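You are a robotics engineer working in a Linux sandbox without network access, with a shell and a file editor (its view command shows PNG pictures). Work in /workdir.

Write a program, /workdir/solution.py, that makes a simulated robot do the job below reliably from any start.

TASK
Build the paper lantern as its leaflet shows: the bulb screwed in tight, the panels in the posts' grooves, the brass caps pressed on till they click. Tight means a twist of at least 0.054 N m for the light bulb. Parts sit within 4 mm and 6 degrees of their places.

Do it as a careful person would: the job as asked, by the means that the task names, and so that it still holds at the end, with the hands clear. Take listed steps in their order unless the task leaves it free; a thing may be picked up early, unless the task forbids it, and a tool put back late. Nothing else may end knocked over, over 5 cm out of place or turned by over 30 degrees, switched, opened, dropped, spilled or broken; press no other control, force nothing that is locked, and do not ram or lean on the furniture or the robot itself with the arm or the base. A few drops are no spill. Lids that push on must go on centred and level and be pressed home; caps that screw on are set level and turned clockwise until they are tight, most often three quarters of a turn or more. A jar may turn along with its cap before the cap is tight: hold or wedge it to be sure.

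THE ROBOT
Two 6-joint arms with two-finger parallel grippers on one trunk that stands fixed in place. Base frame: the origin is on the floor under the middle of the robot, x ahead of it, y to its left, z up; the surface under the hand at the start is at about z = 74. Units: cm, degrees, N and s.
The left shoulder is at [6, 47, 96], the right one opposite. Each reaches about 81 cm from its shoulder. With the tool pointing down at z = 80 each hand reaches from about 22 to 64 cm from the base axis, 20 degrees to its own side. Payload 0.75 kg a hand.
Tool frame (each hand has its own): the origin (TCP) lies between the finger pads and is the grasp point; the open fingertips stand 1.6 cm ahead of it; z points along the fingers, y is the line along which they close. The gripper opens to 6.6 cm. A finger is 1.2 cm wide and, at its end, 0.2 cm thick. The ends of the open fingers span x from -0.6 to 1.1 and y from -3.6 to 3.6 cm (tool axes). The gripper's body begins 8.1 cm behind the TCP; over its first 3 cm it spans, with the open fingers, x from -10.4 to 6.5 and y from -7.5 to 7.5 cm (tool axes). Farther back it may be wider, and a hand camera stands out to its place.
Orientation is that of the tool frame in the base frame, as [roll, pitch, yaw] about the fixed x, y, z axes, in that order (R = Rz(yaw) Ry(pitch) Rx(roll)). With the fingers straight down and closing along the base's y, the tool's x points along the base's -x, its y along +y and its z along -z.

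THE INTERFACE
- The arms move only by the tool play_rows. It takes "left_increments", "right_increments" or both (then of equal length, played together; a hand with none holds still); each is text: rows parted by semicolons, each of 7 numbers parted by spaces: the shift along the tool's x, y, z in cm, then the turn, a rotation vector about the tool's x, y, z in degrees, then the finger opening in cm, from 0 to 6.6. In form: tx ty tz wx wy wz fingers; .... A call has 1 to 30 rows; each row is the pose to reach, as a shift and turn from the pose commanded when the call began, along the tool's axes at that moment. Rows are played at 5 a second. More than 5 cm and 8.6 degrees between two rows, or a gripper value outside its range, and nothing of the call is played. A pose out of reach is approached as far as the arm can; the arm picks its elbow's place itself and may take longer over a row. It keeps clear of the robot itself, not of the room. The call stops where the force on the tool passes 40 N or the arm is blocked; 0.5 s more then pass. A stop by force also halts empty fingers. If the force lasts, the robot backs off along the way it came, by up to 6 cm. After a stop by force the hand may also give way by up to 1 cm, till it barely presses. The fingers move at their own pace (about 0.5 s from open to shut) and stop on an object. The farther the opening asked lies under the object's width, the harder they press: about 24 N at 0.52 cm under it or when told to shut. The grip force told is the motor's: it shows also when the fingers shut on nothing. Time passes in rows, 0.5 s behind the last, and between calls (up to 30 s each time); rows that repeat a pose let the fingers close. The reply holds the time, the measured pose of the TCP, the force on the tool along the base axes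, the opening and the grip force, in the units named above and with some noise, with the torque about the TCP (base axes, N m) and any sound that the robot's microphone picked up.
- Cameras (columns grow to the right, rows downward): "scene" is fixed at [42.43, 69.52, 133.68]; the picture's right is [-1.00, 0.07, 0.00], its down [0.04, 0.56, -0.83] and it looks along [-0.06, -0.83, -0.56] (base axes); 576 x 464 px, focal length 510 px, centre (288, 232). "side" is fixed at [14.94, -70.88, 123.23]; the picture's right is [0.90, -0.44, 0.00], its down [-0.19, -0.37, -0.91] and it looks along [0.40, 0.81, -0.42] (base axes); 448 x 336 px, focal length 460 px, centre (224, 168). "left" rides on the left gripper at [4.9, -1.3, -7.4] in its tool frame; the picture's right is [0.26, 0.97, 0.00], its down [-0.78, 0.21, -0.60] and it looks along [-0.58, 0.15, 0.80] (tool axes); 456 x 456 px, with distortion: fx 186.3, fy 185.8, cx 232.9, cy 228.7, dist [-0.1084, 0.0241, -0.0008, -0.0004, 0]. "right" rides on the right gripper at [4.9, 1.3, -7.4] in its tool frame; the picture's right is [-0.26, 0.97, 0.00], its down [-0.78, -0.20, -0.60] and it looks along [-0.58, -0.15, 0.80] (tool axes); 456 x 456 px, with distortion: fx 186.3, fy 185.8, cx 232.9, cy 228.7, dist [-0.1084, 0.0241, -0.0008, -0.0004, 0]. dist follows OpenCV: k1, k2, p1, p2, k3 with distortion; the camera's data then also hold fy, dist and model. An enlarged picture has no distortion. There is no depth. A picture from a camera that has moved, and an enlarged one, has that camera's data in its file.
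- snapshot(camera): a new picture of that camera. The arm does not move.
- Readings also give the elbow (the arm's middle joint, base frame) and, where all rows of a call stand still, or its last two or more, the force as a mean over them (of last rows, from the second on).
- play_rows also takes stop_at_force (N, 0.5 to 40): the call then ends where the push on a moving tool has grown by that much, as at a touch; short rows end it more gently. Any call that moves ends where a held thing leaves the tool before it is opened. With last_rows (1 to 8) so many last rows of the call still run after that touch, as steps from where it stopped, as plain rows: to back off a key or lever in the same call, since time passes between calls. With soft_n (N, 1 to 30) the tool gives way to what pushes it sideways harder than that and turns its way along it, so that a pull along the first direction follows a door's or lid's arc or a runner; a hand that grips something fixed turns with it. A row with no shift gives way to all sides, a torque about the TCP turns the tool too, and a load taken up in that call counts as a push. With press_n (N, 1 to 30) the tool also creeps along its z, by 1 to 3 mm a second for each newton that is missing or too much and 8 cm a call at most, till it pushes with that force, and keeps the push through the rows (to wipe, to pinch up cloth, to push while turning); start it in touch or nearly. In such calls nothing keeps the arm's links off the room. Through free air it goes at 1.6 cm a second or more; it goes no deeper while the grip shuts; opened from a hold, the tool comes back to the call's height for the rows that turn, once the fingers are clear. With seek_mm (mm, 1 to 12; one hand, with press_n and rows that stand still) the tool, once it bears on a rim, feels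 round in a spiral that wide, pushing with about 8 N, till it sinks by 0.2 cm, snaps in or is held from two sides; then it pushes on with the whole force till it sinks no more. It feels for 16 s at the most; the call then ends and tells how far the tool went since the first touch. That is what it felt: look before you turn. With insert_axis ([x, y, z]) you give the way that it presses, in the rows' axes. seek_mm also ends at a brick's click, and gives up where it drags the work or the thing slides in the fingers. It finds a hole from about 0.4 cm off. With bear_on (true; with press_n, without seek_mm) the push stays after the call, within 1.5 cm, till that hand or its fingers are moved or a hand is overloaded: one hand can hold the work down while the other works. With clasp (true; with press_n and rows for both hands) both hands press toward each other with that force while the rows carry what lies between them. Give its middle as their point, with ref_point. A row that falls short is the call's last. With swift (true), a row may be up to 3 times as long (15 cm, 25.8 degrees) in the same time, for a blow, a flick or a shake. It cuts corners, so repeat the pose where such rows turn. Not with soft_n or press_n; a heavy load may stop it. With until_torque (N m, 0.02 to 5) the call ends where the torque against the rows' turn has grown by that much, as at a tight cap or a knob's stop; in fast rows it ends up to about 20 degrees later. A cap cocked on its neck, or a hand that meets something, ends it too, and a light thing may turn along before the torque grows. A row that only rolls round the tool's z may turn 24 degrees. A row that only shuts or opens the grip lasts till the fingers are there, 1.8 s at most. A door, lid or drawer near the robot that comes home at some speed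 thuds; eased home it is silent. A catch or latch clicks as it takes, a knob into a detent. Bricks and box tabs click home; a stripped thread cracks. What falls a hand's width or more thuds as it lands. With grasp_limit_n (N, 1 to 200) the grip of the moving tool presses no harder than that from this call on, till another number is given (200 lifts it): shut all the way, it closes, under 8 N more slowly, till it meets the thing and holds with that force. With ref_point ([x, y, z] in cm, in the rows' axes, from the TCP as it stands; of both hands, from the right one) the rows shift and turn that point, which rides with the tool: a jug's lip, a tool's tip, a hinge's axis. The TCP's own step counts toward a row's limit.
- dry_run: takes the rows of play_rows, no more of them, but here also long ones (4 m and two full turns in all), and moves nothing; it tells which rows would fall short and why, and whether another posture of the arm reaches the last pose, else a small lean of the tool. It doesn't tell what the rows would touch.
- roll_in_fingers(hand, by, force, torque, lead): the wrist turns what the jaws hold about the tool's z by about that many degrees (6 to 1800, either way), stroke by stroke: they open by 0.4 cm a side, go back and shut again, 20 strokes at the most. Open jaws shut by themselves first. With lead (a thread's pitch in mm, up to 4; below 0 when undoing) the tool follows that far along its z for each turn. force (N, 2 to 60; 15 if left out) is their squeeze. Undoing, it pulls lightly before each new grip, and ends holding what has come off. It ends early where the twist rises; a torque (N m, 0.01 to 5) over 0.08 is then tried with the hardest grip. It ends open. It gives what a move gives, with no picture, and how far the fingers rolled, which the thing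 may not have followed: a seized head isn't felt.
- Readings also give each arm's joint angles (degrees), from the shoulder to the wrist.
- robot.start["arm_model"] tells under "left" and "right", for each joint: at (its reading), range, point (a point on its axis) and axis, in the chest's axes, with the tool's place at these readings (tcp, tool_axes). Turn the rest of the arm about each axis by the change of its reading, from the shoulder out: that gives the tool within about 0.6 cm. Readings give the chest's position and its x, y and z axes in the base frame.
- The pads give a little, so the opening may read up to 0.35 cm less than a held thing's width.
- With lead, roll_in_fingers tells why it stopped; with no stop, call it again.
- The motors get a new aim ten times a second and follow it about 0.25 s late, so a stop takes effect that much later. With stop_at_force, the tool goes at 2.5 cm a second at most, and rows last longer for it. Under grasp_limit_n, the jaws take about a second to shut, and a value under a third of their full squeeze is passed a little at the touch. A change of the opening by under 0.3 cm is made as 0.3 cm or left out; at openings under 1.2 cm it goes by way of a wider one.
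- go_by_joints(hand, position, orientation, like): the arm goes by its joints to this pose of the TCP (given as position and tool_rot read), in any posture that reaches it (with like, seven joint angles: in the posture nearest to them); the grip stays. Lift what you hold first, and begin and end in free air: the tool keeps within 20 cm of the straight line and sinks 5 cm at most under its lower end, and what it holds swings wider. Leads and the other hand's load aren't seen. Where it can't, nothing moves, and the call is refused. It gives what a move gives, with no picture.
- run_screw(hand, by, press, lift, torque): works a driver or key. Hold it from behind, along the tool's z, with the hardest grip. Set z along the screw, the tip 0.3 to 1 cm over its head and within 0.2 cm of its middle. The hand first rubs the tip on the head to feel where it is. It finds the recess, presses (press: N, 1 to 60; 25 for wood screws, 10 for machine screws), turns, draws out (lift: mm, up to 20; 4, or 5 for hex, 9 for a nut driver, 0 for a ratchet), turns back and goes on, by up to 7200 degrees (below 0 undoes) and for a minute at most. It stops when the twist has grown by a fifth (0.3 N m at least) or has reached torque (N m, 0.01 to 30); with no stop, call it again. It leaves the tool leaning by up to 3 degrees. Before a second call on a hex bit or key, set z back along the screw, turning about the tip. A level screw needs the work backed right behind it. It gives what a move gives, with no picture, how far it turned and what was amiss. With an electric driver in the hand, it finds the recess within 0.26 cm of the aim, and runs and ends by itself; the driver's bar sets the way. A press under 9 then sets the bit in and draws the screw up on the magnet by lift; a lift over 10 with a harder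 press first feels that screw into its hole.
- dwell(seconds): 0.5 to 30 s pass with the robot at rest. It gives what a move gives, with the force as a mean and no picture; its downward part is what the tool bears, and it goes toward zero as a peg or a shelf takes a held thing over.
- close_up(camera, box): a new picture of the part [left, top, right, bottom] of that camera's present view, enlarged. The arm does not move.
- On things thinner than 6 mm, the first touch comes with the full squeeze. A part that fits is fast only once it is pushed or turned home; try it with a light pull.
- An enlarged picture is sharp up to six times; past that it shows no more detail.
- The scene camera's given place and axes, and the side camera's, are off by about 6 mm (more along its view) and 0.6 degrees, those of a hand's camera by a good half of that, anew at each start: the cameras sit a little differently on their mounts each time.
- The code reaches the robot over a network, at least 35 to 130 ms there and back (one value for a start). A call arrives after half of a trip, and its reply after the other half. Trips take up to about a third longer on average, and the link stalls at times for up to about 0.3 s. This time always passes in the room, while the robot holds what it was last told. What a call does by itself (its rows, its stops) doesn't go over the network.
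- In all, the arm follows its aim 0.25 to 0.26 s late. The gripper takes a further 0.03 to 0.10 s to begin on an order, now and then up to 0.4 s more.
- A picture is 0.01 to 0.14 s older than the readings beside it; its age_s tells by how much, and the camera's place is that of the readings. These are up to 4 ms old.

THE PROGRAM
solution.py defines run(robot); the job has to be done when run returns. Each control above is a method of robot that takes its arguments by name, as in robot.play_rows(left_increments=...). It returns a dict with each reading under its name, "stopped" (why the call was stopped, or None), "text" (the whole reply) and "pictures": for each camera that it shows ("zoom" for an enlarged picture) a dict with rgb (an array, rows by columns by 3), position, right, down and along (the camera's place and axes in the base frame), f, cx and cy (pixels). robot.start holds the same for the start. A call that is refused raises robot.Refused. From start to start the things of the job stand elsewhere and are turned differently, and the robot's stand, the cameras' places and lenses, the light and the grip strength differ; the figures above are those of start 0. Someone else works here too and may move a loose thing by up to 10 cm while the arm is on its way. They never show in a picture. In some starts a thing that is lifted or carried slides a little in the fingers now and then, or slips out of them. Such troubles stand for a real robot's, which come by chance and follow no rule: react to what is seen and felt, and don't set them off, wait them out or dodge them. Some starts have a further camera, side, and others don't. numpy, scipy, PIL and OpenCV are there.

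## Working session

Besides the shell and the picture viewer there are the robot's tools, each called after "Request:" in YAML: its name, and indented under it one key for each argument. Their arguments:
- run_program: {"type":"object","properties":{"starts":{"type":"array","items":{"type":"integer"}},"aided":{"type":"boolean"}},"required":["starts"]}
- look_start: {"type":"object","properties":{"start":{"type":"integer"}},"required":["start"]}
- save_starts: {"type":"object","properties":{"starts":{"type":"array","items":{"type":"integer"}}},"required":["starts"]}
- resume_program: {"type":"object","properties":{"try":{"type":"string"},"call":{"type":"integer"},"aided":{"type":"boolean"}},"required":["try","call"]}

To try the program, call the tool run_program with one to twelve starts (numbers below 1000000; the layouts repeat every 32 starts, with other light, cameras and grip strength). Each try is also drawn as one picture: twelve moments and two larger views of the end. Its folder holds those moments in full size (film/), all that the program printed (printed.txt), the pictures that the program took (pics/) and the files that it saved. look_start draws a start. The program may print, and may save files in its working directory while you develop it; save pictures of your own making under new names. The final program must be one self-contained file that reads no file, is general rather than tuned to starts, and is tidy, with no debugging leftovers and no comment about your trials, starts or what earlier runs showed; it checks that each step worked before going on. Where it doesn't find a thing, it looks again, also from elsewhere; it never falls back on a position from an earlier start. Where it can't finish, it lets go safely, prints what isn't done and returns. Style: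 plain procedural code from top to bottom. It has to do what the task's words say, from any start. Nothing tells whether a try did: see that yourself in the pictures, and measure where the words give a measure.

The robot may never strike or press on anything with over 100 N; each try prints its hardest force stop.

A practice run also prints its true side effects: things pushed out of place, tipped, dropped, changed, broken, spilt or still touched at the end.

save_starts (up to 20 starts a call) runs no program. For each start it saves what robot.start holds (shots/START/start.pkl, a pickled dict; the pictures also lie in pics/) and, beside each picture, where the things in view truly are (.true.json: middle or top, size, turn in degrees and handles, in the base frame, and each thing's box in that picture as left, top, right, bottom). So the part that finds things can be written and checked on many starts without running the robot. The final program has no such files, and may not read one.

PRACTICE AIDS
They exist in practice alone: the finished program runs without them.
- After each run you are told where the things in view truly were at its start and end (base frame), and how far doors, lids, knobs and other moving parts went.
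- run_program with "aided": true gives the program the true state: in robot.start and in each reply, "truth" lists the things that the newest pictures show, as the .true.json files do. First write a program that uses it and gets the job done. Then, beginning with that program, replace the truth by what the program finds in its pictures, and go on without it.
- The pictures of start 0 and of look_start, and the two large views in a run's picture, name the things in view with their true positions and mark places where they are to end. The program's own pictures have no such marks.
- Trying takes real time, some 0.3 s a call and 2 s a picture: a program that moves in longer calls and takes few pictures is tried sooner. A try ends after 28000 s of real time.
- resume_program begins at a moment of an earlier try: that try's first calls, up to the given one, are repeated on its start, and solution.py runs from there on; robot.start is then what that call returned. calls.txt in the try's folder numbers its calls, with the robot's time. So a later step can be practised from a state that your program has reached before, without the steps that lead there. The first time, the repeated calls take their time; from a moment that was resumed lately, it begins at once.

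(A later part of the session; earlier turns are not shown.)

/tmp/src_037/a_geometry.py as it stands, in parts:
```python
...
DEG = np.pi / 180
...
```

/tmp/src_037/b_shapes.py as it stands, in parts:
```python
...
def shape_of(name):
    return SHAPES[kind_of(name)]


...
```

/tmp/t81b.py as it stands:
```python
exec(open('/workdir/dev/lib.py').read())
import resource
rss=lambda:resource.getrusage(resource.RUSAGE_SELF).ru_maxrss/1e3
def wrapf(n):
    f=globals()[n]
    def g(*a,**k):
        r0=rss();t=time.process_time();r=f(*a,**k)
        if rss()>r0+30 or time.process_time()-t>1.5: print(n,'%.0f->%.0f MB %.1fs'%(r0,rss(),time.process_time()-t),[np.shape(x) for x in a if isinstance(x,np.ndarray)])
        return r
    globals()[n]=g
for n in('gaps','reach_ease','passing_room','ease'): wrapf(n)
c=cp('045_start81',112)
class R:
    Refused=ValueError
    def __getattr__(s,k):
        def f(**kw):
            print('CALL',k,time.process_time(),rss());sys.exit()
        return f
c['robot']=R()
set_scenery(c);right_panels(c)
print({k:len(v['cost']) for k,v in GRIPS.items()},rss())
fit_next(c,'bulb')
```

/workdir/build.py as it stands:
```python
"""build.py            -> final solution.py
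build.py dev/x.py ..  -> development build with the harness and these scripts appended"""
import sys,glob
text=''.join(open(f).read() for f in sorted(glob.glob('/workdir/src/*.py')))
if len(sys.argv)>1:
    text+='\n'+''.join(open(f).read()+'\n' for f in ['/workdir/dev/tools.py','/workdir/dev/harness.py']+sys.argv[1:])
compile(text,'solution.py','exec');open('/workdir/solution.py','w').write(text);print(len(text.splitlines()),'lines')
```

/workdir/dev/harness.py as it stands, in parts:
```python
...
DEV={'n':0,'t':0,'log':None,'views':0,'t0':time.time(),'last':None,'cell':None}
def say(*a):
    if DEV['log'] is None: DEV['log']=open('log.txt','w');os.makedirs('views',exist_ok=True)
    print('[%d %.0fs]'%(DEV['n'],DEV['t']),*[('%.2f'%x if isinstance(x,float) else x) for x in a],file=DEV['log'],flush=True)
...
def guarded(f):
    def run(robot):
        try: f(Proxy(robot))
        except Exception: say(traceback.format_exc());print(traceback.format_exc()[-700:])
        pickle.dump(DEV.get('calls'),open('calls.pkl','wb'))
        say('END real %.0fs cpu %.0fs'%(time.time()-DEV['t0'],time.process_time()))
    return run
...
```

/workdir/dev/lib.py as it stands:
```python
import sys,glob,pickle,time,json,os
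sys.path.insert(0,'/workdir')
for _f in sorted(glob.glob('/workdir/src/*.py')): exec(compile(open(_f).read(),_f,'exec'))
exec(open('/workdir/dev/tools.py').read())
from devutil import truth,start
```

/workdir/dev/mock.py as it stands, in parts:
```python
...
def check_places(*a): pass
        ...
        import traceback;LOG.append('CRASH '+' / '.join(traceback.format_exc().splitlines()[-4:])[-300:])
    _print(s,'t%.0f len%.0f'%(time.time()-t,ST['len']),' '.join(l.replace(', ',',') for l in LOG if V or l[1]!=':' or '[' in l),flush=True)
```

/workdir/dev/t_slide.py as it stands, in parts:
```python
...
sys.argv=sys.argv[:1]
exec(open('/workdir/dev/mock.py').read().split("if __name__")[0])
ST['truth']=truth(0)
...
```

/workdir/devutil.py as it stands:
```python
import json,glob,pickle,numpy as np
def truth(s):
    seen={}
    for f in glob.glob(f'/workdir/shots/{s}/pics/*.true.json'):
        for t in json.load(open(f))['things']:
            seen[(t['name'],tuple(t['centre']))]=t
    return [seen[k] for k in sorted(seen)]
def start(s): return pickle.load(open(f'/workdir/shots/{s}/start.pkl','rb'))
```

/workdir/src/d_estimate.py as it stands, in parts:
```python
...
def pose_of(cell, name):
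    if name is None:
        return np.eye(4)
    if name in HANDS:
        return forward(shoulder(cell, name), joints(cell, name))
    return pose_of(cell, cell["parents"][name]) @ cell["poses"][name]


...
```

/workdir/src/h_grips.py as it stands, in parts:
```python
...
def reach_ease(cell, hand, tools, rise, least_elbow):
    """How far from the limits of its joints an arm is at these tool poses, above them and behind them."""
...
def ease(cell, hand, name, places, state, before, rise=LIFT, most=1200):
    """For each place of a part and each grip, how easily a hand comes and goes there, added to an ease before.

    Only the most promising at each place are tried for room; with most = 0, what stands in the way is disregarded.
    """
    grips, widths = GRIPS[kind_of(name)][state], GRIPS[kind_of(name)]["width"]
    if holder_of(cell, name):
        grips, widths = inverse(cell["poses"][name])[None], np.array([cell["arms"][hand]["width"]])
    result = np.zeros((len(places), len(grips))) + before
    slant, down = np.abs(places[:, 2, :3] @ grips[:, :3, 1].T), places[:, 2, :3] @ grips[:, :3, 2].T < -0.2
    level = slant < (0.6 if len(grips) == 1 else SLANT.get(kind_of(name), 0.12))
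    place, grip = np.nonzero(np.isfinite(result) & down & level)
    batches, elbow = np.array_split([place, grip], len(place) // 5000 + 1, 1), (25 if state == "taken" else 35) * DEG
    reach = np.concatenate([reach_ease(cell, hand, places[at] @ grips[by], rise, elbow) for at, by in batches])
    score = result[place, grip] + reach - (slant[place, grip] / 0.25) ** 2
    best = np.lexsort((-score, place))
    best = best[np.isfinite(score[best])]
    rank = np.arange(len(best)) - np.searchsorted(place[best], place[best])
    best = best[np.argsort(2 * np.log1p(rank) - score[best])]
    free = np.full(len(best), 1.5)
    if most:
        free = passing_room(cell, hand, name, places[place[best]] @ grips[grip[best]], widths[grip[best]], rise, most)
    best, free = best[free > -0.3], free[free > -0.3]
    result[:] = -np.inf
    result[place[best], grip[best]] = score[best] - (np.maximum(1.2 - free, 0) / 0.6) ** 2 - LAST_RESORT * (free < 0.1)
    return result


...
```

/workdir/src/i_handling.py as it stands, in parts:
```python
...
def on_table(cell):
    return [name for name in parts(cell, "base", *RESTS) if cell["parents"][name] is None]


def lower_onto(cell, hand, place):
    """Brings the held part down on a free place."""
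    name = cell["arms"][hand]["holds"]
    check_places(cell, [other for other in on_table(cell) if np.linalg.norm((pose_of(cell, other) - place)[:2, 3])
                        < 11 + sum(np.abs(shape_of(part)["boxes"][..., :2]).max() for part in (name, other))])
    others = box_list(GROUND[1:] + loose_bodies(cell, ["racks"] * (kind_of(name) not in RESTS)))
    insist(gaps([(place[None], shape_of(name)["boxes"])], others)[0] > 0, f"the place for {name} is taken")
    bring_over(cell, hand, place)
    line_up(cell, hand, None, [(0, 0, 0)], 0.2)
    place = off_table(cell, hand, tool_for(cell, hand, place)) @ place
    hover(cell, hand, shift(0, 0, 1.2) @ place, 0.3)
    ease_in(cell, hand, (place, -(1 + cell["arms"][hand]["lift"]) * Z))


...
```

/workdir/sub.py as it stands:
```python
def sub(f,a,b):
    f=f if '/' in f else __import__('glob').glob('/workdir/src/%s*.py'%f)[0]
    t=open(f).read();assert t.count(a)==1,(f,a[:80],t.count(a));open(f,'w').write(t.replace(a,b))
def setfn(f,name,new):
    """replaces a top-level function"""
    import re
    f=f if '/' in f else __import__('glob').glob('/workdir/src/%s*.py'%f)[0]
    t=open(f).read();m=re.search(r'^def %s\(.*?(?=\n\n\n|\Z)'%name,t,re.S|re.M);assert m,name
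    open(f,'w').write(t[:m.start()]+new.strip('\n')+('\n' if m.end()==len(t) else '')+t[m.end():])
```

```bash
cd /workdir; cat src/j_steps.py; cat src/f_looking.py
```

```text
# ---------------------------------------------------------------- the bulb

def depth_at(cell, name, place):
    """How far the origin of a part lies below a place."""
    return -(inverse(place) @ pose_of(cell, name))[2, 3]


def set_bulb(cell, name, _):
    hand, k = fetch(cell, name, seat(cell, GOALS["bulb"][0]))
    goal = GOALS["bulb"][0][k]
    bring_over(cell, hand, seat(cell, goal), 4)
    for attempt in range(5):
        line_up(cell, hand, "base", [(0, 0, 0)], 0.08, afresh=attempt > 0)
        hover(cell, hand, shift(0, 0, 1.4) @ seat(cell, goal), 0.15)
        ease_in(cell, hand, (seat(cell, goal), -2 * Z))
        line_up(cell, hand, "base", [(0, 0, 0)], 0.15)
        offset = (inverse(seat(cell, goal)) @ pose_of(cell, name))[:3, 3]
        if offset[2] < 0.45 and np.hypot(*offset[:2]) < 1.2:
            let_go(cell, hand, goal, doubt(0.1, 4), "base")
            return
        ease_in(cell, hand, (shift(0, 0, 3) @ seat(cell, goal), 0 * Z))
    raise RuntimeError("the bulb does not go into its socket")


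def free_stroke(cell, hand, place):
    """The longest turn of the wrist, upright over a place, that has room: its angle and the tool's first pose."""
    rolls = np.arange(-150, 151, 10) * DEG
    qs = posture(shoulder(cell, hand), place @ tool_turn(0, 0)) + np.zeros((len(rolls), 1))
    qs[:, 5] = rolls
    tools = forward(shoulder(cell, hand), qs)
    free = (joint_room(qs) > 0) & (clearance(cell, hand, shift(0, 0, -1.2) @ tools, 5.4, room(cell, ["bulb"])) > 0.8)
    length, _, first = max((np.argmin(np.r_[free[k:k + 19], False]), -abs(k - 6), k) for k in range(len(rolls)))
    return (length - 1) * 10 * DEG, tools[first]


def roll_wrist(cell, hand, angle, hold=0):
    """Turns the last joint alone. Gives the robot's reply."""
    angles = np.r_[np.linspace(0, angle, int(abs(angle) / (15 * DEG)) + 2)[1:], [angle] * hold]
    return play(cell, hand, cell["arms"][hand]["aim"] + np.outer(angles, np.eye(6)[5]))


def turn_bulb(cell, hand, stroke):
    """One stroke, in short steps where the thread may end. Tells whether the bulb held against the fingers.

    The hand bears down while it turns; otherwise the thread would lift the base and turn it along.
    """
    arm = cell["arms"][hand]
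    arm.update(goal=joints(cell, hand), trim=np.zeros(6))
    push(cell, hand, [(pose_of(cell, hand), -3 * Z)])
    first, width, felt = arm["aim"][5], arm["width"], 0
    step = (cell["poses"]["bulb"][2, 3] - BULB_TIGHT - 0.15) / BULB_LEAD * 2 * np.pi
    while felt < 2 and first + stroke - arm["aim"][5] > 2 * DEG:
        step = min(max(step, 20 * DEG) if not felt else 6 * DEG, first + stroke - arm["aim"][5])
        reply = roll_wrist(cell, hand, step, hold=1)
        slipped = bool(reply["stopped"]) or arm["width"] < width - 0.35
        felt, step = 2 * slipped + (felt + 1) * (reply[hand + "_ft_torque"][2] > 0.11), 0
    eased = arm["aim"] + give(cell, hand, link_poses(shoulder(cell, hand), joints(cell, hand)), 4 * Z)
    play(cell, hand, eased[None])
    set_fingers(cell, hand, 5.4)
    roll_wrist(cell, hand, first - arm["aim"][5])
    return felt >= 2


def screw_bulb(cell):
    """Turns the bulb stroke by stroke, till it is down on its socket and the wrist feels it hold."""
    locate_lost(cell)
    if "bulb" not in cell["fitted"].values():
        return
    over = shift(*apply(pose_of(cell, "bulb"), (0, 0, 5.6)))
    hand = max(HANDS, key=lambda hand: free_stroke(cell, hand, over)[0] + joint_room(
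        posture(shoulder(cell, hand), over @ tool_turn(0, 0)) * (1, 1, 1, 1, 1, 0)))
    stroke, tool = free_stroke(cell, hand, over)
    insist(stroke > 0, "there is no room to turn the bulb")
    reach_for(cell, hand, "bulb", inverse(pose_of(cell, "bulb")) @ tool, 3.6)
    holds, idle = 0, 0
    for _ in range(int(14 * np.pi / stroke)):
        tool[:3, 3] = apply(pose_of(cell, "bulb"), (0, 0, 5.4))
        miss = pose_of(cell, hand)[:3, 3] - tool[:3, 3]
        if np.hypot(*miss[:2]) > 0.2 or abs(miss[2]) > 0.5:
            settle(cell, hand, tool, 0.2, tries=2)
        set_fingers(cell, hand, 0, grasp_limit_n=min(12 + 2 * idle, 16))
        insist(cell["arms"][hand]["width"] > 2.5, "the bulb is not between the fingers")
        holds = (holds + 1) * turn_bulb(cell, hand, stroke)
        loosen(cell, "base", doubt((0.1, 0.1, 0), (0, 0, 3)))
        loosen(cell, "bulb", doubt((0.02, 0.02, 0.2), (1.5, 1.5, 0)))
        seen = sharpen(cell, "bulb", "base", [(0, 0, 7)], 0.06, ["base", "bulb"])
        if seen["base"] == 0 and not find_turned(cell):
            lose(cell, "base")
        insist(seen["bulb"] and not cell["lost"], "the bulb is not seen on the base")
        above = cell["poses"]["bulb"][2, 3] - BULB_TIGHT
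        idle += above < 0.1
        if holds and above < 0.14 * holds:
            go_straight(cell, hand, shift(0, 0, BACK) @ pose_of(cell, hand))
            return
    raise RuntimeError("the bulb does not get tight")


# ---------------------------------------------------------------- the posts

def tipped_post(hole, side, inset, height):
    """A post that leans toward one corner of its hole, its lowest point inset from that corner and at a height."""
    lowest = np.r_[0.8 * side, 0]
    lean = from_twist(np.r_[0, 0, 0, 8 * DEG * unit(np.cross(Z, lowest))])
    return hole @ shift(*(0.8 - inset) * side, height) @ lean @ shift(*-lowest)


def tipping_sides(cell, hand, hole):
    """The two corners of a hole that lie toward the hand, the one that leaves the arm more room first."""
    toward = CORNERS[np.argsort(CORNERS @ (inverse(hole) @ tool_for(cell, hand, hole))[:2, 2])[:2]]
    tools = tool_for(cell, hand, np.array([tipped_post(hole, side, 0.3, 1.6) for side in toward]))
    bend = joint_room(posture(shoulder(cell, hand), tools))
    free = clearance(cell, hand, tools, 1.6, room(cell)) + np.minimum(10 * bend, 1)
    return toward[np.argsort(-free)[[0, int(free.min() > 0.5)]]]


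def set_post(cell, name, corner):
    """Dips a corner of the post's foot into the hole, draws it into the hole's corner and rights the post there."""
    for attempt in range(8):
        hand, _ = fetch(cell, name, seat(cell, GOALS["post"][corner]))
        hole = seat(cell, post_place(corner))
        bring_over(cell, hand, hole, 5)
        side = tipping_sides(cell, hand, hole)[attempt % 2]
        go_straight(cell, hand, tool_for(cell, hand, tipped_post(hole, side, 0.3, 3)), hold=1)
        line_up(cell, hand, "base", [(0, 0, 0)], 0.06, afresh=attempt > 0)
        hole = seat(cell, post_place(corner))
        draw = hole[:3, :2] @ unit(side)
        hover(cell, hand, tipped_post(hole, side, 0.3, 2.5))
        ease_in(cell, hand, (tipped_post(hole, side, 0.25, 1.85), -0.8 * Z),
                (tipped_post(hole, side, 0, 1.6), 0.8 * draw - 1.2 * Z))
        ease_in(cell, hand, (shift(0, 0, 1.5) @ hole, 0.4 * draw - 1.5 * Z))
        if depth_at(cell, name, hole) > -1.65:
            ease_in(cell, hand, (shift(0, 0, 0.8) @ hole, -1.5 * Z))
        if depth_at(cell, name, hole) > -1.2:
            ease_in(cell, hand, (hole, -3 * Z))
            line_up(cell, hand, "base", [(0, 0, 0)], 0.15)
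            if abs(depth_at(cell, name, seat(cell, post_place(corner)))) < 0.4:
                let_go(cell, hand, post_place(corner), doubt((0.03, 0.03, 0.1), (0.7, 0.7, 1)), "base")
                return
        ease_in(cell, hand, (shift(0, 0, 3.5 + depth_at(cell, name, hole)) @ pose_of(cell, name), 0 * Z))
    raise RuntimeError(f"{name} does not go into its hole")


# ---------------------------------------------------------------- the panels
# The grooves are hardly wider than a panel, but a post rocks in its hole and rights itself. So an
# edge of the panel tips a post over a little and slides along it, till the groove falls onto the edge.

PANEL_FEET = [(PANEL_HALF, 0, 0), (-PANEL_HALF, 0, 0)]
SWING = 11 * DEG
TO_AND_FRO = np.array([0, 1, -1, 0])


def rocking_posts(cell, corners):
    """The posts at these corners; they may have rocked since they were last seen."""
    posts = [cell["fitted"]["post", corner % 4] for corner in corners]
    for post in posts:
        loosen(cell, post, doubt((0.02, 0.02, 0), (0.8, 0.8, 1)))
    return posts


def in_grooves(cell, hand, side):
    """Whether both posts stand as close to the held panel as they can only with its edges in their grooves."""
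    posts = rocking_posts(cell, (side, side + 1))
    line_up(cell, hand, "base", PANEL_FEET, 0.06, posts)
    feet = apply(pose_of(cell, cell["arms"][hand]["holds"]), PANEL_FEET)
    return all(np.abs(apply(inverse(pose_of(cell, post)), feet)[:, :2]).max(1).min() < 0.74 for post in posts)


def slide_panel(cell, hand, side, flip, end, ways, pace):
    """Moves the held panel through some places at a side. Gives how far it then trails across its plane."""
    places = [seat(cell, panel_place(side, flip, *way, end)) for way in ways]
    ease_in(cell, hand, *[(place, 0 * Z) for place in places], pace=pace)
    return min(abs((inverse(places[-1]) @ pose_of(cell, cell["arms"][hand]["holds"]))[1, 3]), 0.25)


def latch_panel(cell, hand, side, flip, end, sweep, afresh):
    """Brings one edge into its groove from the side, swings the other in and lets the second post fall onto it."""
    low, slot = GROOVE_TOP - 1.2, (cell, hand, side, flip, end)
    bring_over(cell, hand, seat(cell, panel_place(side, flip, -0.6, 0, OVER_PINS, SWING, end)), 0.7)
    line_up(cell, hand, "base", PANEL_FEET, 0.08, rocking_posts(cell, (side, side + 1)), afresh)
    hover(cell, hand, seat(cell, panel_place(side, flip, -0.6, 0, GROOVE_TOP + 0.8, SWING, end)))
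    slide_panel(*slot, [(-0.6, 0, low, SWING)], 0.8)
    trail = slide_panel(*slot, [(0.1, across, low, SWING) for across in sweep * TO_AND_FRO], 0.25) / 2
    slide_panel(*slot, [(0.6, 0, low, SWING), (0.6, 0, low, 0)], 0.5)
    for height in (low, low - 1):
        trail = slide_panel(*slot, [(0, across, height, 0) for across in (sweep + trail) * TO_AND_FRO], 0.25)
        if in_grooves(cell, hand, side):
            return True
        if pose_of(cell, cell["arms"][hand]["holds"])[2, 2] < np.cos(6 * DEG):
            break
    return False


def height_over_base(cell, name):
    return apply(inverse(pose_of(cell, "base")) @ pose_of(cell, name), PANEL_FEET)[:, 2].min() - BASE_TOP


def lower_panel(cell, hand, side, goal):
    """Slides the panel down its grooves. Tells whether it has got so far that it can be let go of."""
    name = cell["arms"][hand]["holds"]
    for height in (8, 4, 0):
        place = seat(cell, shift(0, 0, max(BASE_TOP + height - goal[2, 3], 0)) @ goal)
        ease_in(cell, hand, (place, -Z * (height == 0)), pace=1.0)
        if depth_at(cell, name, place) < -0.7:
            ease_in(cell, hand, (shift(0, 0, -depth_at(cell, name, place)) @ place, 0 * Z))
            return in_grooves(cell, hand, side) and height_over_base(cell, name) < 5.5
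    return True


def leading_ends(cell, hand, side, flip):
    """The ends that the held panel can lead with, the one that leaves the joints more room first."""
    ends = np.array([1, -1])
    places = seat(cell, np.array([panel_place(side, flip, -0.6, 0, OVER_PINS, SWING, end) for end in ends]))
    bend = joint_room(posture(shoulder(cell, hand), tool_for(cell, hand, places)))
    return ends[np.argsort(-bend)[[0, int(bend.min() > 2 * DEG)]]]


def set_panel(cell, name, side):
    for attempt in range(6):
        hand, k = fetch(cell, name, seat(cell, GOALS["panel"][side]))
        flip = k % 2
        end, sweep = leading_ends(cell, hand, side, flip)[attempt // 2 % 2], 0.4 + 0.1 * (attempt % 2)
        latched = latch_panel(cell, hand, side, flip, end, sweep, attempt > 0)
        if latched and lower_panel(cell, hand, side, GOALS["panel"][side][k]):
            let_go(cell, hand, panel_place(side, flip), doubt((0.1, 0.05, 0.3), (0.7, 0.3, 0.3)), "base")
            return
        rise = OVER_PINS + 0.7 - height_over_base(cell, name)
        ease_in(cell, hand, (shift(0, 0, rise) @ pose_of(cell, name), 0 * Z), pace=1.0)
    raise RuntimeError(f"{name} does not go into its grooves")


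# ---------------------------------------------------------------- the top frame

FRAME_HOLES = np.c_[PITCH * CORNERS, np.zeros(4)]


def over_pins(cell, place, posts):
    """The place, shifted and turned to where the posts' pins really are."""
    tips = apply(inverse(place), [apply(pose_of(cell, post), (0, 0, POST_TIP)) for post in posts])[:, :2]
    holes = PITCH * np.sign(tips)
    twist = (holes[:, 0] * tips[:, 1] - holes[:, 1] * tips[:, 0]).sum() / (holes ** 2).sum()
    return place @ flat_pose(*tips.mean(0), twist, 0)


def set_top_frame(cell, name, _):
    hand, k = fetch(cell, name, seat(cell, GOALS["frame"][0]))
    goal = GOALS["frame"][0][k]
    bring_over(cell, hand, seat(cell, goal))
    for attempt in range(6):
        posts = rocking_posts(cell, range(4))
        line_up(cell, hand, "base", FRAME_HOLES, 0.07, posts, attempt > 0)
        place = over_pins(cell, seat(cell, goal), posts)
        hover(cell, hand, shift(0, 0, 2.7) @ place, 0.12, 4)
        ease_in(cell, hand, (shift(0, 0, 1.2) @ place, 0 * Z), pace=0.4)
        if depth_at(cell, name, place) > -1.7:
            ease_in(cell, hand, (place, -2 * Z), pace=0.5)
            line_up(cell, hand, "base", FRAME_HOLES, 0.15)
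            if np.abs(apply(inverse(seat(cell, goal)) @ pose_of(cell, name), FRAME_HOLES)[:, 2]).max() < 0.7:
                let_go(cell, hand, goal, doubt((0.2, 0.2, 0.1), (0.5, 0.5, 1.5)), "base")
                return
        ease_in(cell, hand, (shift(0, 0, 4) @ place, 0 * Z))
    raise RuntimeError("the frame does not go onto the pins")


# ---------------------------------------------------------------- the caps

def on_frame(cell, goal):
    """A cap's goal, shifted to the hole of the frame where that really is."""
    place = seat(cell, goal)
    holes = apply(pose_of(cell, "frame"), FRAME_HOLES + PLATE * Z)
    place[:3, 3] = holes[np.argmin(np.linalg.norm(holes - place[:3, 3], axis=1))]
    return place


def let_sway(cell):
    loosen(cell, "frame", doubt((0.15, 0.15, 0.01), (0.1, 0.1, 0.7)))


def set_cap(cell, name, corner):
    hand, k = fetch(cell, name, seat(cell, GOALS["cap"][corner]))
    goal = GOALS["cap"][corner][k]
    bring_over(cell, hand, seat(cell, goal), RISE["cap"])
    for attempt in range(6):
        let_sway(cell)
        line_up(cell, hand, "frame", [(0, 0, 0)], 0.06, afresh=attempt > 0)
        hover(cell, hand, shift(0, 0, 1.6) @ on_frame(cell, goal), 0.12, 4)
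        ease_in(cell, hand, (shift(0, 0, 0.5) @ on_frame(cell, goal), -1.5 * Z), pace=0.5)
        let_sway(cell)
        line_up(cell, hand, "frame", [(0, 0, 0)], 0.1)
        offset = pose_of(cell, name)[:3, 3] - on_frame(cell, goal)[:3, 3]
        if offset[2] < 0.6 and np.hypot(*offset[:2]) < 0.5:
            place = inverse(pose_of(cell, "frame")) @ shift(0, 0, 0.2) @ on_frame(cell, goal)
            let_go(cell, hand, place, doubt((0.06, 0.06, 0.15), 2), "frame")
            return
        ease_in(cell, hand, (shift(0, 0, RISE["cap"]) @ on_frame(cell, goal), 0 * Z))
    raise RuntimeError(f"{name} does not go onto its pin")


def pressing_pose(cell, name):
    """The hand, its pose and its opening with which the fingertips straddle a cap's knob.

    The hand leans only toward one of its fingers, so that the knob cannot slide out from between them.
    """
    azimuth, lean, roll = combinations(all_round(24), np.array([-7, 0, 7]) * DEG, np.arange(-45, 46, 7.5) * DEG)
    knob = apply(pose_of(cell, name), KNOB_HEIGHT * Z)
    spread = np.maximum(np.abs(roll), 22 * DEG) + cell["random"].uniform(0, 7 * DEG)
    behind = TIPS[2] + KNOB * np.cos(spread)
    tools = shift(*knob) @ tool_turn(azimuth, lean) @ turn_x(roll) @ shift(-TIPS[0], 0, -behind)
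    costs, options = (lean / (5 * DEG)) ** 2 + (roll / (20 * DEG)) ** 2 + cell["random"].uniform(0, 0.5, len(roll)), []
    for hand in HANDS:
        qs = posture(shoulder(cell, hand), tools)
        scores = reach_ease(cell, hand, tools, 1.5, 25 * DEG) - costs - joint_travel(cell, hand, qs) / 200
        for k in np.flatnonzero(np.isfinite(scores) & (clearance(cell, hand, tools, 1.6, room(cell, [name])) > 0.5)):
            bending = (torques(link_poses(shoulder(cell, hand), qs[k]), knob, 20 * Z) / STIFFNESS)[3:]
            options.append((scores[k] - np.linalg.norm(bending) / (2 * DEG), hand, k))
    insist(options, f"{name} is out of reach")
    _, hand, k = max(options)
    return hand, tools[k], 2 * KNOB * np.sin(spread[k])


def bear_on_cap(cell, name):
    """Presses on a cap with the fingertips, harder step by step and without drifting, till it snaps."""
    hand, tool, opening = pressing_pose(cell, name)
    grip, snaps = inverse(pose_of(cell, name)) @ tool, cell["snaps"]
    let_sway(cell)
    reach_for(cell, hand, name, grip @ shift(0, 0, -1), 0.5)
    set_fingers(cell, hand, opening)
    tool = pose_of(cell, name) @ grip
    push(cell, hand, [(tool, 1.5 * tool[:3, 2])], 0.5)
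    rest, against = apply(tool, TIPS), np.zeros(3)
    for force in range(5, 33, 3):
        stopped = push(cell, hand, [(shift(*against) @ tool, -force * Z)], 0.6)["stopped"]
        drift = apply(pose_of(cell, hand), TIPS) - rest
        if cell["snaps"] > snaps or stopped or drift[2] < -0.9:
            break
        against = np.clip(against - drift * (0.7, 0.7, 0), -1, 1)
    if drift[2] < -0.7:
        restate_aim(cell, hand)
    else:
        push(cell, hand, [(tool, 0 * Z)], 1.0)
    set_fingers(cell, hand, 2.6)
    go_straight(cell, hand, tool @ shift(0, 0, -3))


def cap_gap(cell, name):
    """Looks how high a cap stands over the frame."""
    cell["poses"][name] = shift(0, 0, PLATE + 0.1 - cell["poses"][name][2, 3]) @ cell["poses"][name]
    let_sway(cell)
    loosen(cell, name, doubt((0.02, 0.02, 0.15), 1))
    seen = sharpen(cell, name, "frame", [(0, 0, 0)], 0.025, ["frame", name], nearest_free_hand(cell, name), rounds=3)
    if seen[name] == 0:
        lose(cell, name)
    insist(not cell["lost"], f"{name} is not seen on its pin")
    return cell["poses"][name][2, 3] - PLATE


def press_caps(cell):
    """Presses on the caps till as many have been heard to snap as have been set, and they are seen to be down.

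    A knock on the frame may pop off caps that were fast, so where snaps are missing any of them is doubtful.
    """
    locate_lost(cell)
    caps = [name for (kind, _), name in cell["fitted"].items() if kind == "cap"]
    presses = dict.fromkeys(caps, 0)
    if not caps:
        return
    for attempt in range(4 + 3 * len(caps)):
        heard, name = cell["snaps"] >= len(caps), caps[-1]
        if attempt or heard:
            excess = {cap: cap_gap(cell, cap) - min(0.085 + 0.015 * count, 1 if heard else 0.09 * count - 0.1)
                      for cap, count in presses.items() if count or cap == name or not heard}
            name = max(excess, key=excess.get)
            if excess[name] < 0:
                cell["snaps"] = len(caps)
                return
        bear_on_cap(cell, name)
        presses[name] += 1
    raise RuntimeError("a cap has not clicked")


# ---------------------------------------------------------------- measuring parts in pictures

LEAST_QUALITY = 0.42
END_FOR_END = shift(0, 0, 2.5) @ turn_x(np.pi)


def screens(cell, camera, name):
    """The bodies that may hide a part from a camera."""
    bodies = [(pose_of(cell, other), shape_of(other)["boxes"]) for other in parts(cell) if other != name]
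    for hand in HANDS:
        links = link_poses(shoulder(cell, hand), joints(cell, hand))
        if camera == hand + " camera":
            bodies += finger_bodies(links[6], cell["arms"][hand]["width"], np.arange(0, 9.1, 0.75))
        else:
            bodies += arm_bodies(hand, links, cell["arms"][hand]["width"])
    return bodies + GROUND + cell["scenery"][:2]


def sighting(cell, camera, name):
    """A part's pose before a camera, its sensitivity and covariance, and the screens in the part's axes."""
    pose, rows = relation(cell, camera, name)
    back = inverse(pose_of(cell, name))
    return (pose, rows, rows @ cell["doubt"] @ rows.T + PICTURE_DOUBT,
            [(back @ body, boxes) for body, boxes in screens(cell, camera, name)])


def measure(cell, view, name, leeway=None, least_count=0):
    """Improves all estimates by a part's edges in a picture. Gives the match's quality, None if it is hidden.

    Where the match is poor, the part may have moved within the leeway (a covariance).
    """
    pose, rows, spread, hiding = sighting(cell, view["camera"], name)
    shape = PLAIN_POST if name in cell["unread"] else shape_of(name)
    fit = match_shape(view, shape, pose, spread, hiding)
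    if fit is None or fit["count"] < least_count:
        return None
    if fit["quality"] < 0.55 and leeway is not None:
        wider = match_shape(view, shape, pose, spread + leeway, hiding)
        enough = wider and wider["count"] > (220 if name == "base" else 60)
        if enough and wider["quality"] > max(0.5, fit["quality"] + 0.15):
            loosen(cell, name, leeway)
            fit, spread = wider, spread + leeway
    if fit["quality"] < LEAST_QUALITY - 0.1 * (name == "racks") or fit["surprise"] > 35:
        return 0.0
    absorb(cell, rows, spread, fit["information"], fit["twist"])
    return fit["quality"]


def slide_doubt(cell, name, shifts, turns_deg):
    """How a held part may move between the pads. One that is held by its ends may also tilt."""
    tilt = 1.2 + 6 * (abs(cell["poses"][name][1, 2]) > 0.7)
    return doubt((shifts, 0.03, shifts), (tilt, turns_deg, tilt), inverse(cell["poses"][name]))


def resting_doubt(name, pose, shifts, turn_deg):
    """How a part may move on the table."""
    axes = inverse(pose) @ shift(*corners_of_shape(shape_of(name), pose).mean(0))
    return doubt((shifts, shifts, 0.02), (0.1, 0.1, turn_deg), axes) + doubt(0.03, 2) * (kind_of(name) in LYING)


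def leeway_of(cell, name):
    """How a part may have moved unnoticed."""
    if cell["parents"][name] in HANDS:
        return slide_doubt(cell, name, 0.7, 8)
    if cell["parents"][name] is None:
        return resting_doubt(name, pose_of(cell, name), 0.7, 7)
    return doubt(0.1, 2)


def zoom_box(cell, camera, points):
    """The box of a camera's picture that shows the points, or as many of them as it can."""
    lens = cell["lenses"][camera]
    pixels = np.clip(to_pixels(lens, apply(inverse(pose_of(cell, camera)), points)), 0, lens["size"])
    low, high = pixels.min(0), pixels.max(0)
    half = lens["size"] / 2 * np.clip(((high - low) / lens["size"]).max(), 1 / 6, 1)
    middle = np.clip((low + high) / 2, half, lens["size"] - half)
    return np.round(np.r_[middle - half, middle + half]).astype(int)


def round_about(points, radius):
    return (np.reshape(points, (-1, 1, 3)) + radius * np.r_[np.eye(3), -np.eye(3)]).reshape(-1, 3)


def corners_of_shape(shape, pose):
    return apply(pose, list(itertools.product(*zip(shape["boxes"].min((0, 1)), shape["boxes"].max((0, 1))))))


def corners_of(cell, name):
    return corners_of_shape(shape_of(name), pose_of(cell, name))


def take_view(cell, camera, points):
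    """An enlarged picture of the place where these points are."""
    reply = listen(cell, cell["robot"].close_up(camera=camera.split()[0], box=zoom_box(cell, camera, points).tolist()))
    return make_view(camera, reply["pictures"]["zoom"])


def check_ends(cell, view, name):
    """From afar a cap looks the same end for end. Takes it the other way round if a picture clearly says so."""
    kept, turned = copy_of(cell), copy_of(cell)
    change_axes(turned, name, END_FOR_END)
    needed = max((measure(kept, view, name, leeway_of(kept, name)) or 0) + 0.15, 0.62)
    if needed < 0.95 and (measure(turned, view, name, leeway_of(turned, name), 60) or 0) > needed:
        change_axes(cell, name, END_FOR_END)


def look(cell, camera, names, points):
    """Measures the parts in one picture of the points. Gives each part's quality."""
    view = take_view(cell, camera, points)
    for name in names:
        if kind_of(name) == "cap" and cell["parents"][name] != "frame" and camera.split()[0] in HANDS:
            check_ends(cell, view, name)
    return {name: measure(cell, view, name, leeway_of(cell, name)) for name in names}


# ---------------------------------------------------------------- choosing where to look from

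def imagine_view(cell, camera, points):
    lens, box = cell["lenses"][camera], zoom_box(cell, camera, points)
    scale = lens["size"][0] / (box[2] - box[0])
    return dict(lens, focal=lens["focal"] * scale, centre=(lens["centre"] - box[:2]) * scale)


def imagine_look(cell, camera, names, points):
    """Lessens the doubts as a picture would. Gives the number of edge samples of each part."""
    view, counts = imagine_view(cell, camera, points), []
    for name in names:
        pose, rows, spread, hiding = sighting(cell, camera, name)
        samples = edge_samples(view, shape_of(name), pose, hiding)
        counts.append(len(samples[0]))
        if counts[-1] >= 30:
            _, normals, motion = sample_motion(view, pose, *samples[:2])
            slopes = (normals[:, None] @ motion)[:, 0]
            absorb(cell, rows, spread, 0.4 * slopes.T @ (slopes / sample_variance(view, pose, samples)[:, None]))
    return counts


def viewpoints(cell, hand, point, distances, margin, keep_off=(), count=40):
    """Postures, well clear of everything, in which the hand's camera has a point in sight."""
    rng, n = cell["random"], 2500
    mount, base = cell["poses"][hand + " camera"], shoulder(cell, hand)
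    azimuth = heading(point - base[:3, 3]) + rng.normal(0, 50 * DEG, n)
    tools = (tool_turn(azimuth, rng.uniform(-25, 60, n) * DEG) @ turn_x(rng.normal(0, 20 * DEG, n))
             @ turn_z(rng.normal(0, 25 * DEG, n)))
    sight = unit(np.c_[rng.uniform(-0.5, 0.5, n), rng.uniform(-0.55, 0.25, n), np.ones(n)])
    target = apply(mount, sight * rng.uniform(*distances, (n, 1)))
    tools[:, :3, 3] = point - (tools[:, :3, :3] @ target[:, :, None])[..., 0]
    qs = posture(base, tools)
    qs = qs[joint_room(qs) > 3 * DEG][:10 * count]
    if len(qs) == 0:
        return qs
    fixed = room(cell, more=other_arm(cell, hand) + list(keep_off))
    return qs[gaps(arm_at(cell, hand, qs), fixed, margin + 0.1) > margin][:count]


def imagine_at(cell, hand, q):
    trial = copy_of(cell)
    set_reading(trial, hand, q - joints(cell, hand) + cell["arms"][hand]["read"])
    return trial


def joint_travel(cell, hand, q):
    return np.linalg.norm((q - joints(cell, hand)) * JOINT_REACH, axis=-1)


def go_look(cell, hand, q):
    return travel(cell, hand, q, hold=1, opening=6.6)


def calibrate(cell, hand):
    """Looks at the base from very different postures, till the hand's true pose follows from its joints."""
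    camera, done = hand + " camera", 0
    for _ in range(14):
        socket, gains = apply(pose_of(cell, "base"), (0, 0, 3)), []
        qs = viewpoints(cell, hand, socket, (20, 42), 5.5 if done < 3 else 4, count=120)
        for q in qs:
            trial = imagine_at(cell, hand, q)
            spread = sighting(trial, camera, "base")[2]
            shown = imagine_look(trial, camera, ["base"], corners_of(cell, "base"))[0]
            gains.append(np.linalg.slogdet(spread)[1] - np.linalg.slogdet(sighting(trial, camera, "base")[2])[1]
                         - 20 * (shown < 400) - joint_travel(cell, hand, q) / (6 if done < 2 else 60))
        if len(qs) and go_look(cell, hand, qs[np.argmax(gains)]):
            check_places(cell, ["base"] * (done < 4))
            border = 1 + 2 * point_doubt(cell, camera, "base", [(0, 0, 0)])
            seen = look(cell, camera, ["base"], round_about(corners_of(cell, "base"), border))["base"]
            done += bool(seen)
            check_places(cell, ["base"] * (not seen))
        if done == 8:
            return
    insist(done > 4, f"the {hand} hand does not see the base")


def sharpen(cell, name, against, points, tolerance, names, helper=None, keep_off=(), rounds=4, without=()):
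    """Looks at the named parts till some points of one are known well against another frame.

    The helper is a hand that may go elsewhere to look. Gives each part's best quality, None if it was hidden.
    """
    qualities, used = dict.fromkeys(names), set(without)
    for done in range(rounds):
        before = point_doubt(cell, against, name, points)
        if qualities[name] is not None and before < tolerance:
            break
        shown = round_about(np.concatenate([corners_of(cell, part) for part in names]), 0.6)
        options = [(camera, None) for camera in cell["lenses"] if camera not in used]
        if helper:
            middle = apply(pose_of(cell, name), points).mean(0)
            options += [(helper + " camera", q) for q in viewpoints(cell, helper, middle, (14, 34), 3, keep_off, 20)]
        worth = []
        for camera, q in options:
            trial = copy_of(cell) if q is None else imagine_at(cell, helper, q)
            count = imagine_look(trial, camera, names, shown)[names.index(name)]
            after = point_doubt(trial, against, name, points)
            gain = np.log(max(before, 0.8 * tolerance) / max(after, 0.8 * tolerance))
            effort = 0 if q is None else 0.15 + joint_travel(cell, helper, q) / 400
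            worth.append(gain + 0.4 * min(count / 150, 1) * (count >= 30 and qualities[name] is None) - effort)
        if not options or (done and max(worth) < 0.05):
            break
        camera, q = options[np.argmax(worth)]
        if q is None or go_look(cell, helper, q):
            used.add(camera)
            for part, quality in look(cell, camera, names, shown).items():
                qualities[part] = quality if qualities[part] is None else max(qualities[part], quality or 0)
    return qualities
```

```bash
cd /workdir; cat > /tmp/e.py <<'E'
from sub import *
sub('h_','''    batches, elbow = np.array_split([place, grip], len(place) // 5000 + 1, 1), (25 if state == "taken" else 35) * DEG
    reach = np.concatenate([reach_ease(cell, hand, places[at] @ grips[by], rise, elbow) for at, by in batches])
''','''    batches = np.array_split(np.array([place, grip]), len(place) // 5000 + 1, axis=1)
    least_elbow = 25 * DEG if state == "taken" else 35 * DEG
    reach = np.concatenate([reach_ease(cell, hand, places[at] @ grips[by], rise, least_elbow) for at, by in batches])
''')
E
PYTHONPATH=/workdir python3 /tmp/e.py; timeout 300 python3 /tmp/t81b.py 2>&1 | tail -20
```

```text
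{'base': 108, 'post': 208, 'panel': 302, 'frame': 20, 'cap': 1512, 'bulb': 6912} 218.552
gaps 245->284 MB 0.2s []
passing_room 245->304 MB 0.8s [(49241, 4, 4), (49241,)]
ease 245->304 MB 1.0s [(322, 4, 4), (6912,)]
ease 304->385 MB 1.8s [(322, 4, 4), (322, 6912)]
passing_room 385->425 MB 0.7s [(100588, 4, 4), (100588,)]
ease 385->425 MB 1.1s [(676, 4, 4), (6912,)]
ease 425->448 MB 1.6s [(676, 4, 4), (676, 6912)]
ease 448->654 MB 2.5s [(676, 4, 4), (676, 6912)]
ease 654->654 MB 2.0s [(676, 4, 4), (676, 6912)]
ease 654->738 MB 3.1s [(676, 4, 4), (676, 6912)]
CALL play_rows 26.776767542 738.46
```

```bash
cd /workdir; cat > /tmp/e.py <<'E'
from sub import *
sub('h_','''    best = best[np.argsort(2 * np.log1p(rank) - score[best])]
''','''    best = best[np.argsort(2 * np.log1p(rank) - score[best])][:30 * most or None]
''')
sub('i_','''    check_places(cell, [other for other in on_table(cell) if np.linalg.norm((pose_of(cell, other) - place)[:2, 3])
                        < 11 + sum(np.abs(shape_of(part)["boxes"][..., :2]).max() for part in (name, other))])
''','''    if not cell["lost"]:
        check_places(cell, [other for other in on_table(cell) if np.linalg.norm((pose_of(cell, other) - place)[:2, 3])
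                            < 11 + sum(np.abs(shape_of(part)["boxes"][..., :2]).max() for part in (name, other))])
''')
E
PYTHONPATH=/workdir python3 /tmp/e.py; timeout 300 python3 /tmp/t81b.py 2>&1 | tail -3
python3 - <<'E'
import re
p='/workdir/dev/harness.py';s=open(p).read()
s=s.replace("say('END real %.0fs cpu %.0fs'%(time.time()-DEV['t0'],time.process_time()))","say('END real %.0fs cpu %.0fs rss %.0f'%(time.time()-DEV['t0'],time.process_time(),__import__('resource').getrusage(0).ru_maxrss/1e3))")
open(p,'w').write(s)
p='/workdir/dev/mock.py';s=open(p).read()
s=s.replace("'t%.0f len%.0f'%(time.time()-t,ST['len'])","'t%.0f len%.0f MB%.0f'%(time.time()-t,ST['len'],__import__('resource').getrusage(0).ru_maxrss/1e3)")
open(p,'w').write(s)
E
timeout 520 ./mockall 17 26 18 19 | cut -c1-420
```

```text
ease 471->471 MB 2.1s [(676, 4, 4), (676, 6912)]
ease 471->490 MB 2.7s [(676, 4, 4), (676, 6912)]
CALL play_rows 26.134259854 490.388
17 t113 len3493 MB295 SITE (45.5,-13.5|0) -49.0 t74 R:cap 4(40,37)>[33,-31](40,-60) R:base(0,-50)>[46,-14](0,-35) R:bulb(38,-37)>(-44,77) R:post 3(30,0)>(30,90) R:post 1(30,180)>(30,0) R:post 2(30,90)>(30,0) R:post 4(30,0)>(30,90) R:panel 1(-20,90)>(-20,0) R:panel 2(-30,90)>(-30,0) R:panel 3(40,90)>(40,90) L:panel 4(-60,-90)>(-60,-90) R:frame(10,-97)>(10,90) R:cap 4(40,-60)>(-50,90) L:cap 2(-20,-101)>(70,-30) R:cap 1
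18 t107 len3737 MB293 SITE (42.0,-3.5|0) -23.8 t58 R:base(0,-92)>[42,-4](0,-107) R:bulb(-29,132)>(50,90) R:post 3(40,0)>(40,90) R:post 2(30,0)>(30,90) L:post 4(30,-90)>(30,-90) R:post 1(30,0)>(30,90) L:panel 4(-40,-90)>(-40,0) L:panel 3(-30,-90)>(-30,-90) R:panel 1(-40,90)>(-40,0) L:panel 2(60,-90)>(60,-90) R:frame(20,12)>(20,90) R:cap 1(40,118)>(-50,90) R:cap 3(20,-9)>(-70,120) R:cap 4(20,-30)>[35,-21](20,-30) R:cap
19 t65 len3533 MB613 SITE (30.0,-9.0|0) -31.8 t12 R:frame(10,-16)>[57,-24](10,60) R:cap 2(0,52)>[44,-21](0,-135) R:base(30,30)>[30,-9](30,30) R:bulb(-24,103)>(60,90) L:post 4(30,180)>(30,-90) L:post 3(40,-90)>(40,-90) L:post 2(10,-90)>(10,180) R:post 1(10,180)>(10,90) L:panel 3(-30,-90)>(-30,-90) L:panel 4(-40,-90)>(-40,0) L:panel 2(-40,-90)>(-40,-90) R:panel 1(50,90)>(50,0) R:frame(10,60)>(10,0) R:cap 4(-40,52)>(50,
26 t142 len4007 MB621 SITE (31.5,-5.5|75) -32.8 t46 R:cap 3(-20,-171)>[54,-7](-20,90) R:bulb(-3,-46)>[27,-25](-3,-177) L:base(15,-52)>[32,-6](15,-75) R:bulb(17,-116)>(-70,120) L:post 4(30,-90)>(30,-15) L:post 3(40,-90)>(40,-105) L:post 1(30,90)>(30,-15) L:post 2(30,0)>(30,-105) L:panel 2(-20,90)>(-20,-105) L:panel 4(-20,-90)>(-20,-15) L:panel 3(-50,-90)>(-50,-105) L:panel 1(60,-90)>(60,-15) R:frame(10,-93)>(10,-15) R
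```

```bash
cd /workdir; python3 build.py dev/s_full.py; rm -rf /tmp/src_046; cp -r src /tmp/src_046; du -sh runs
```

```text
3203 lines
22G	runs
```

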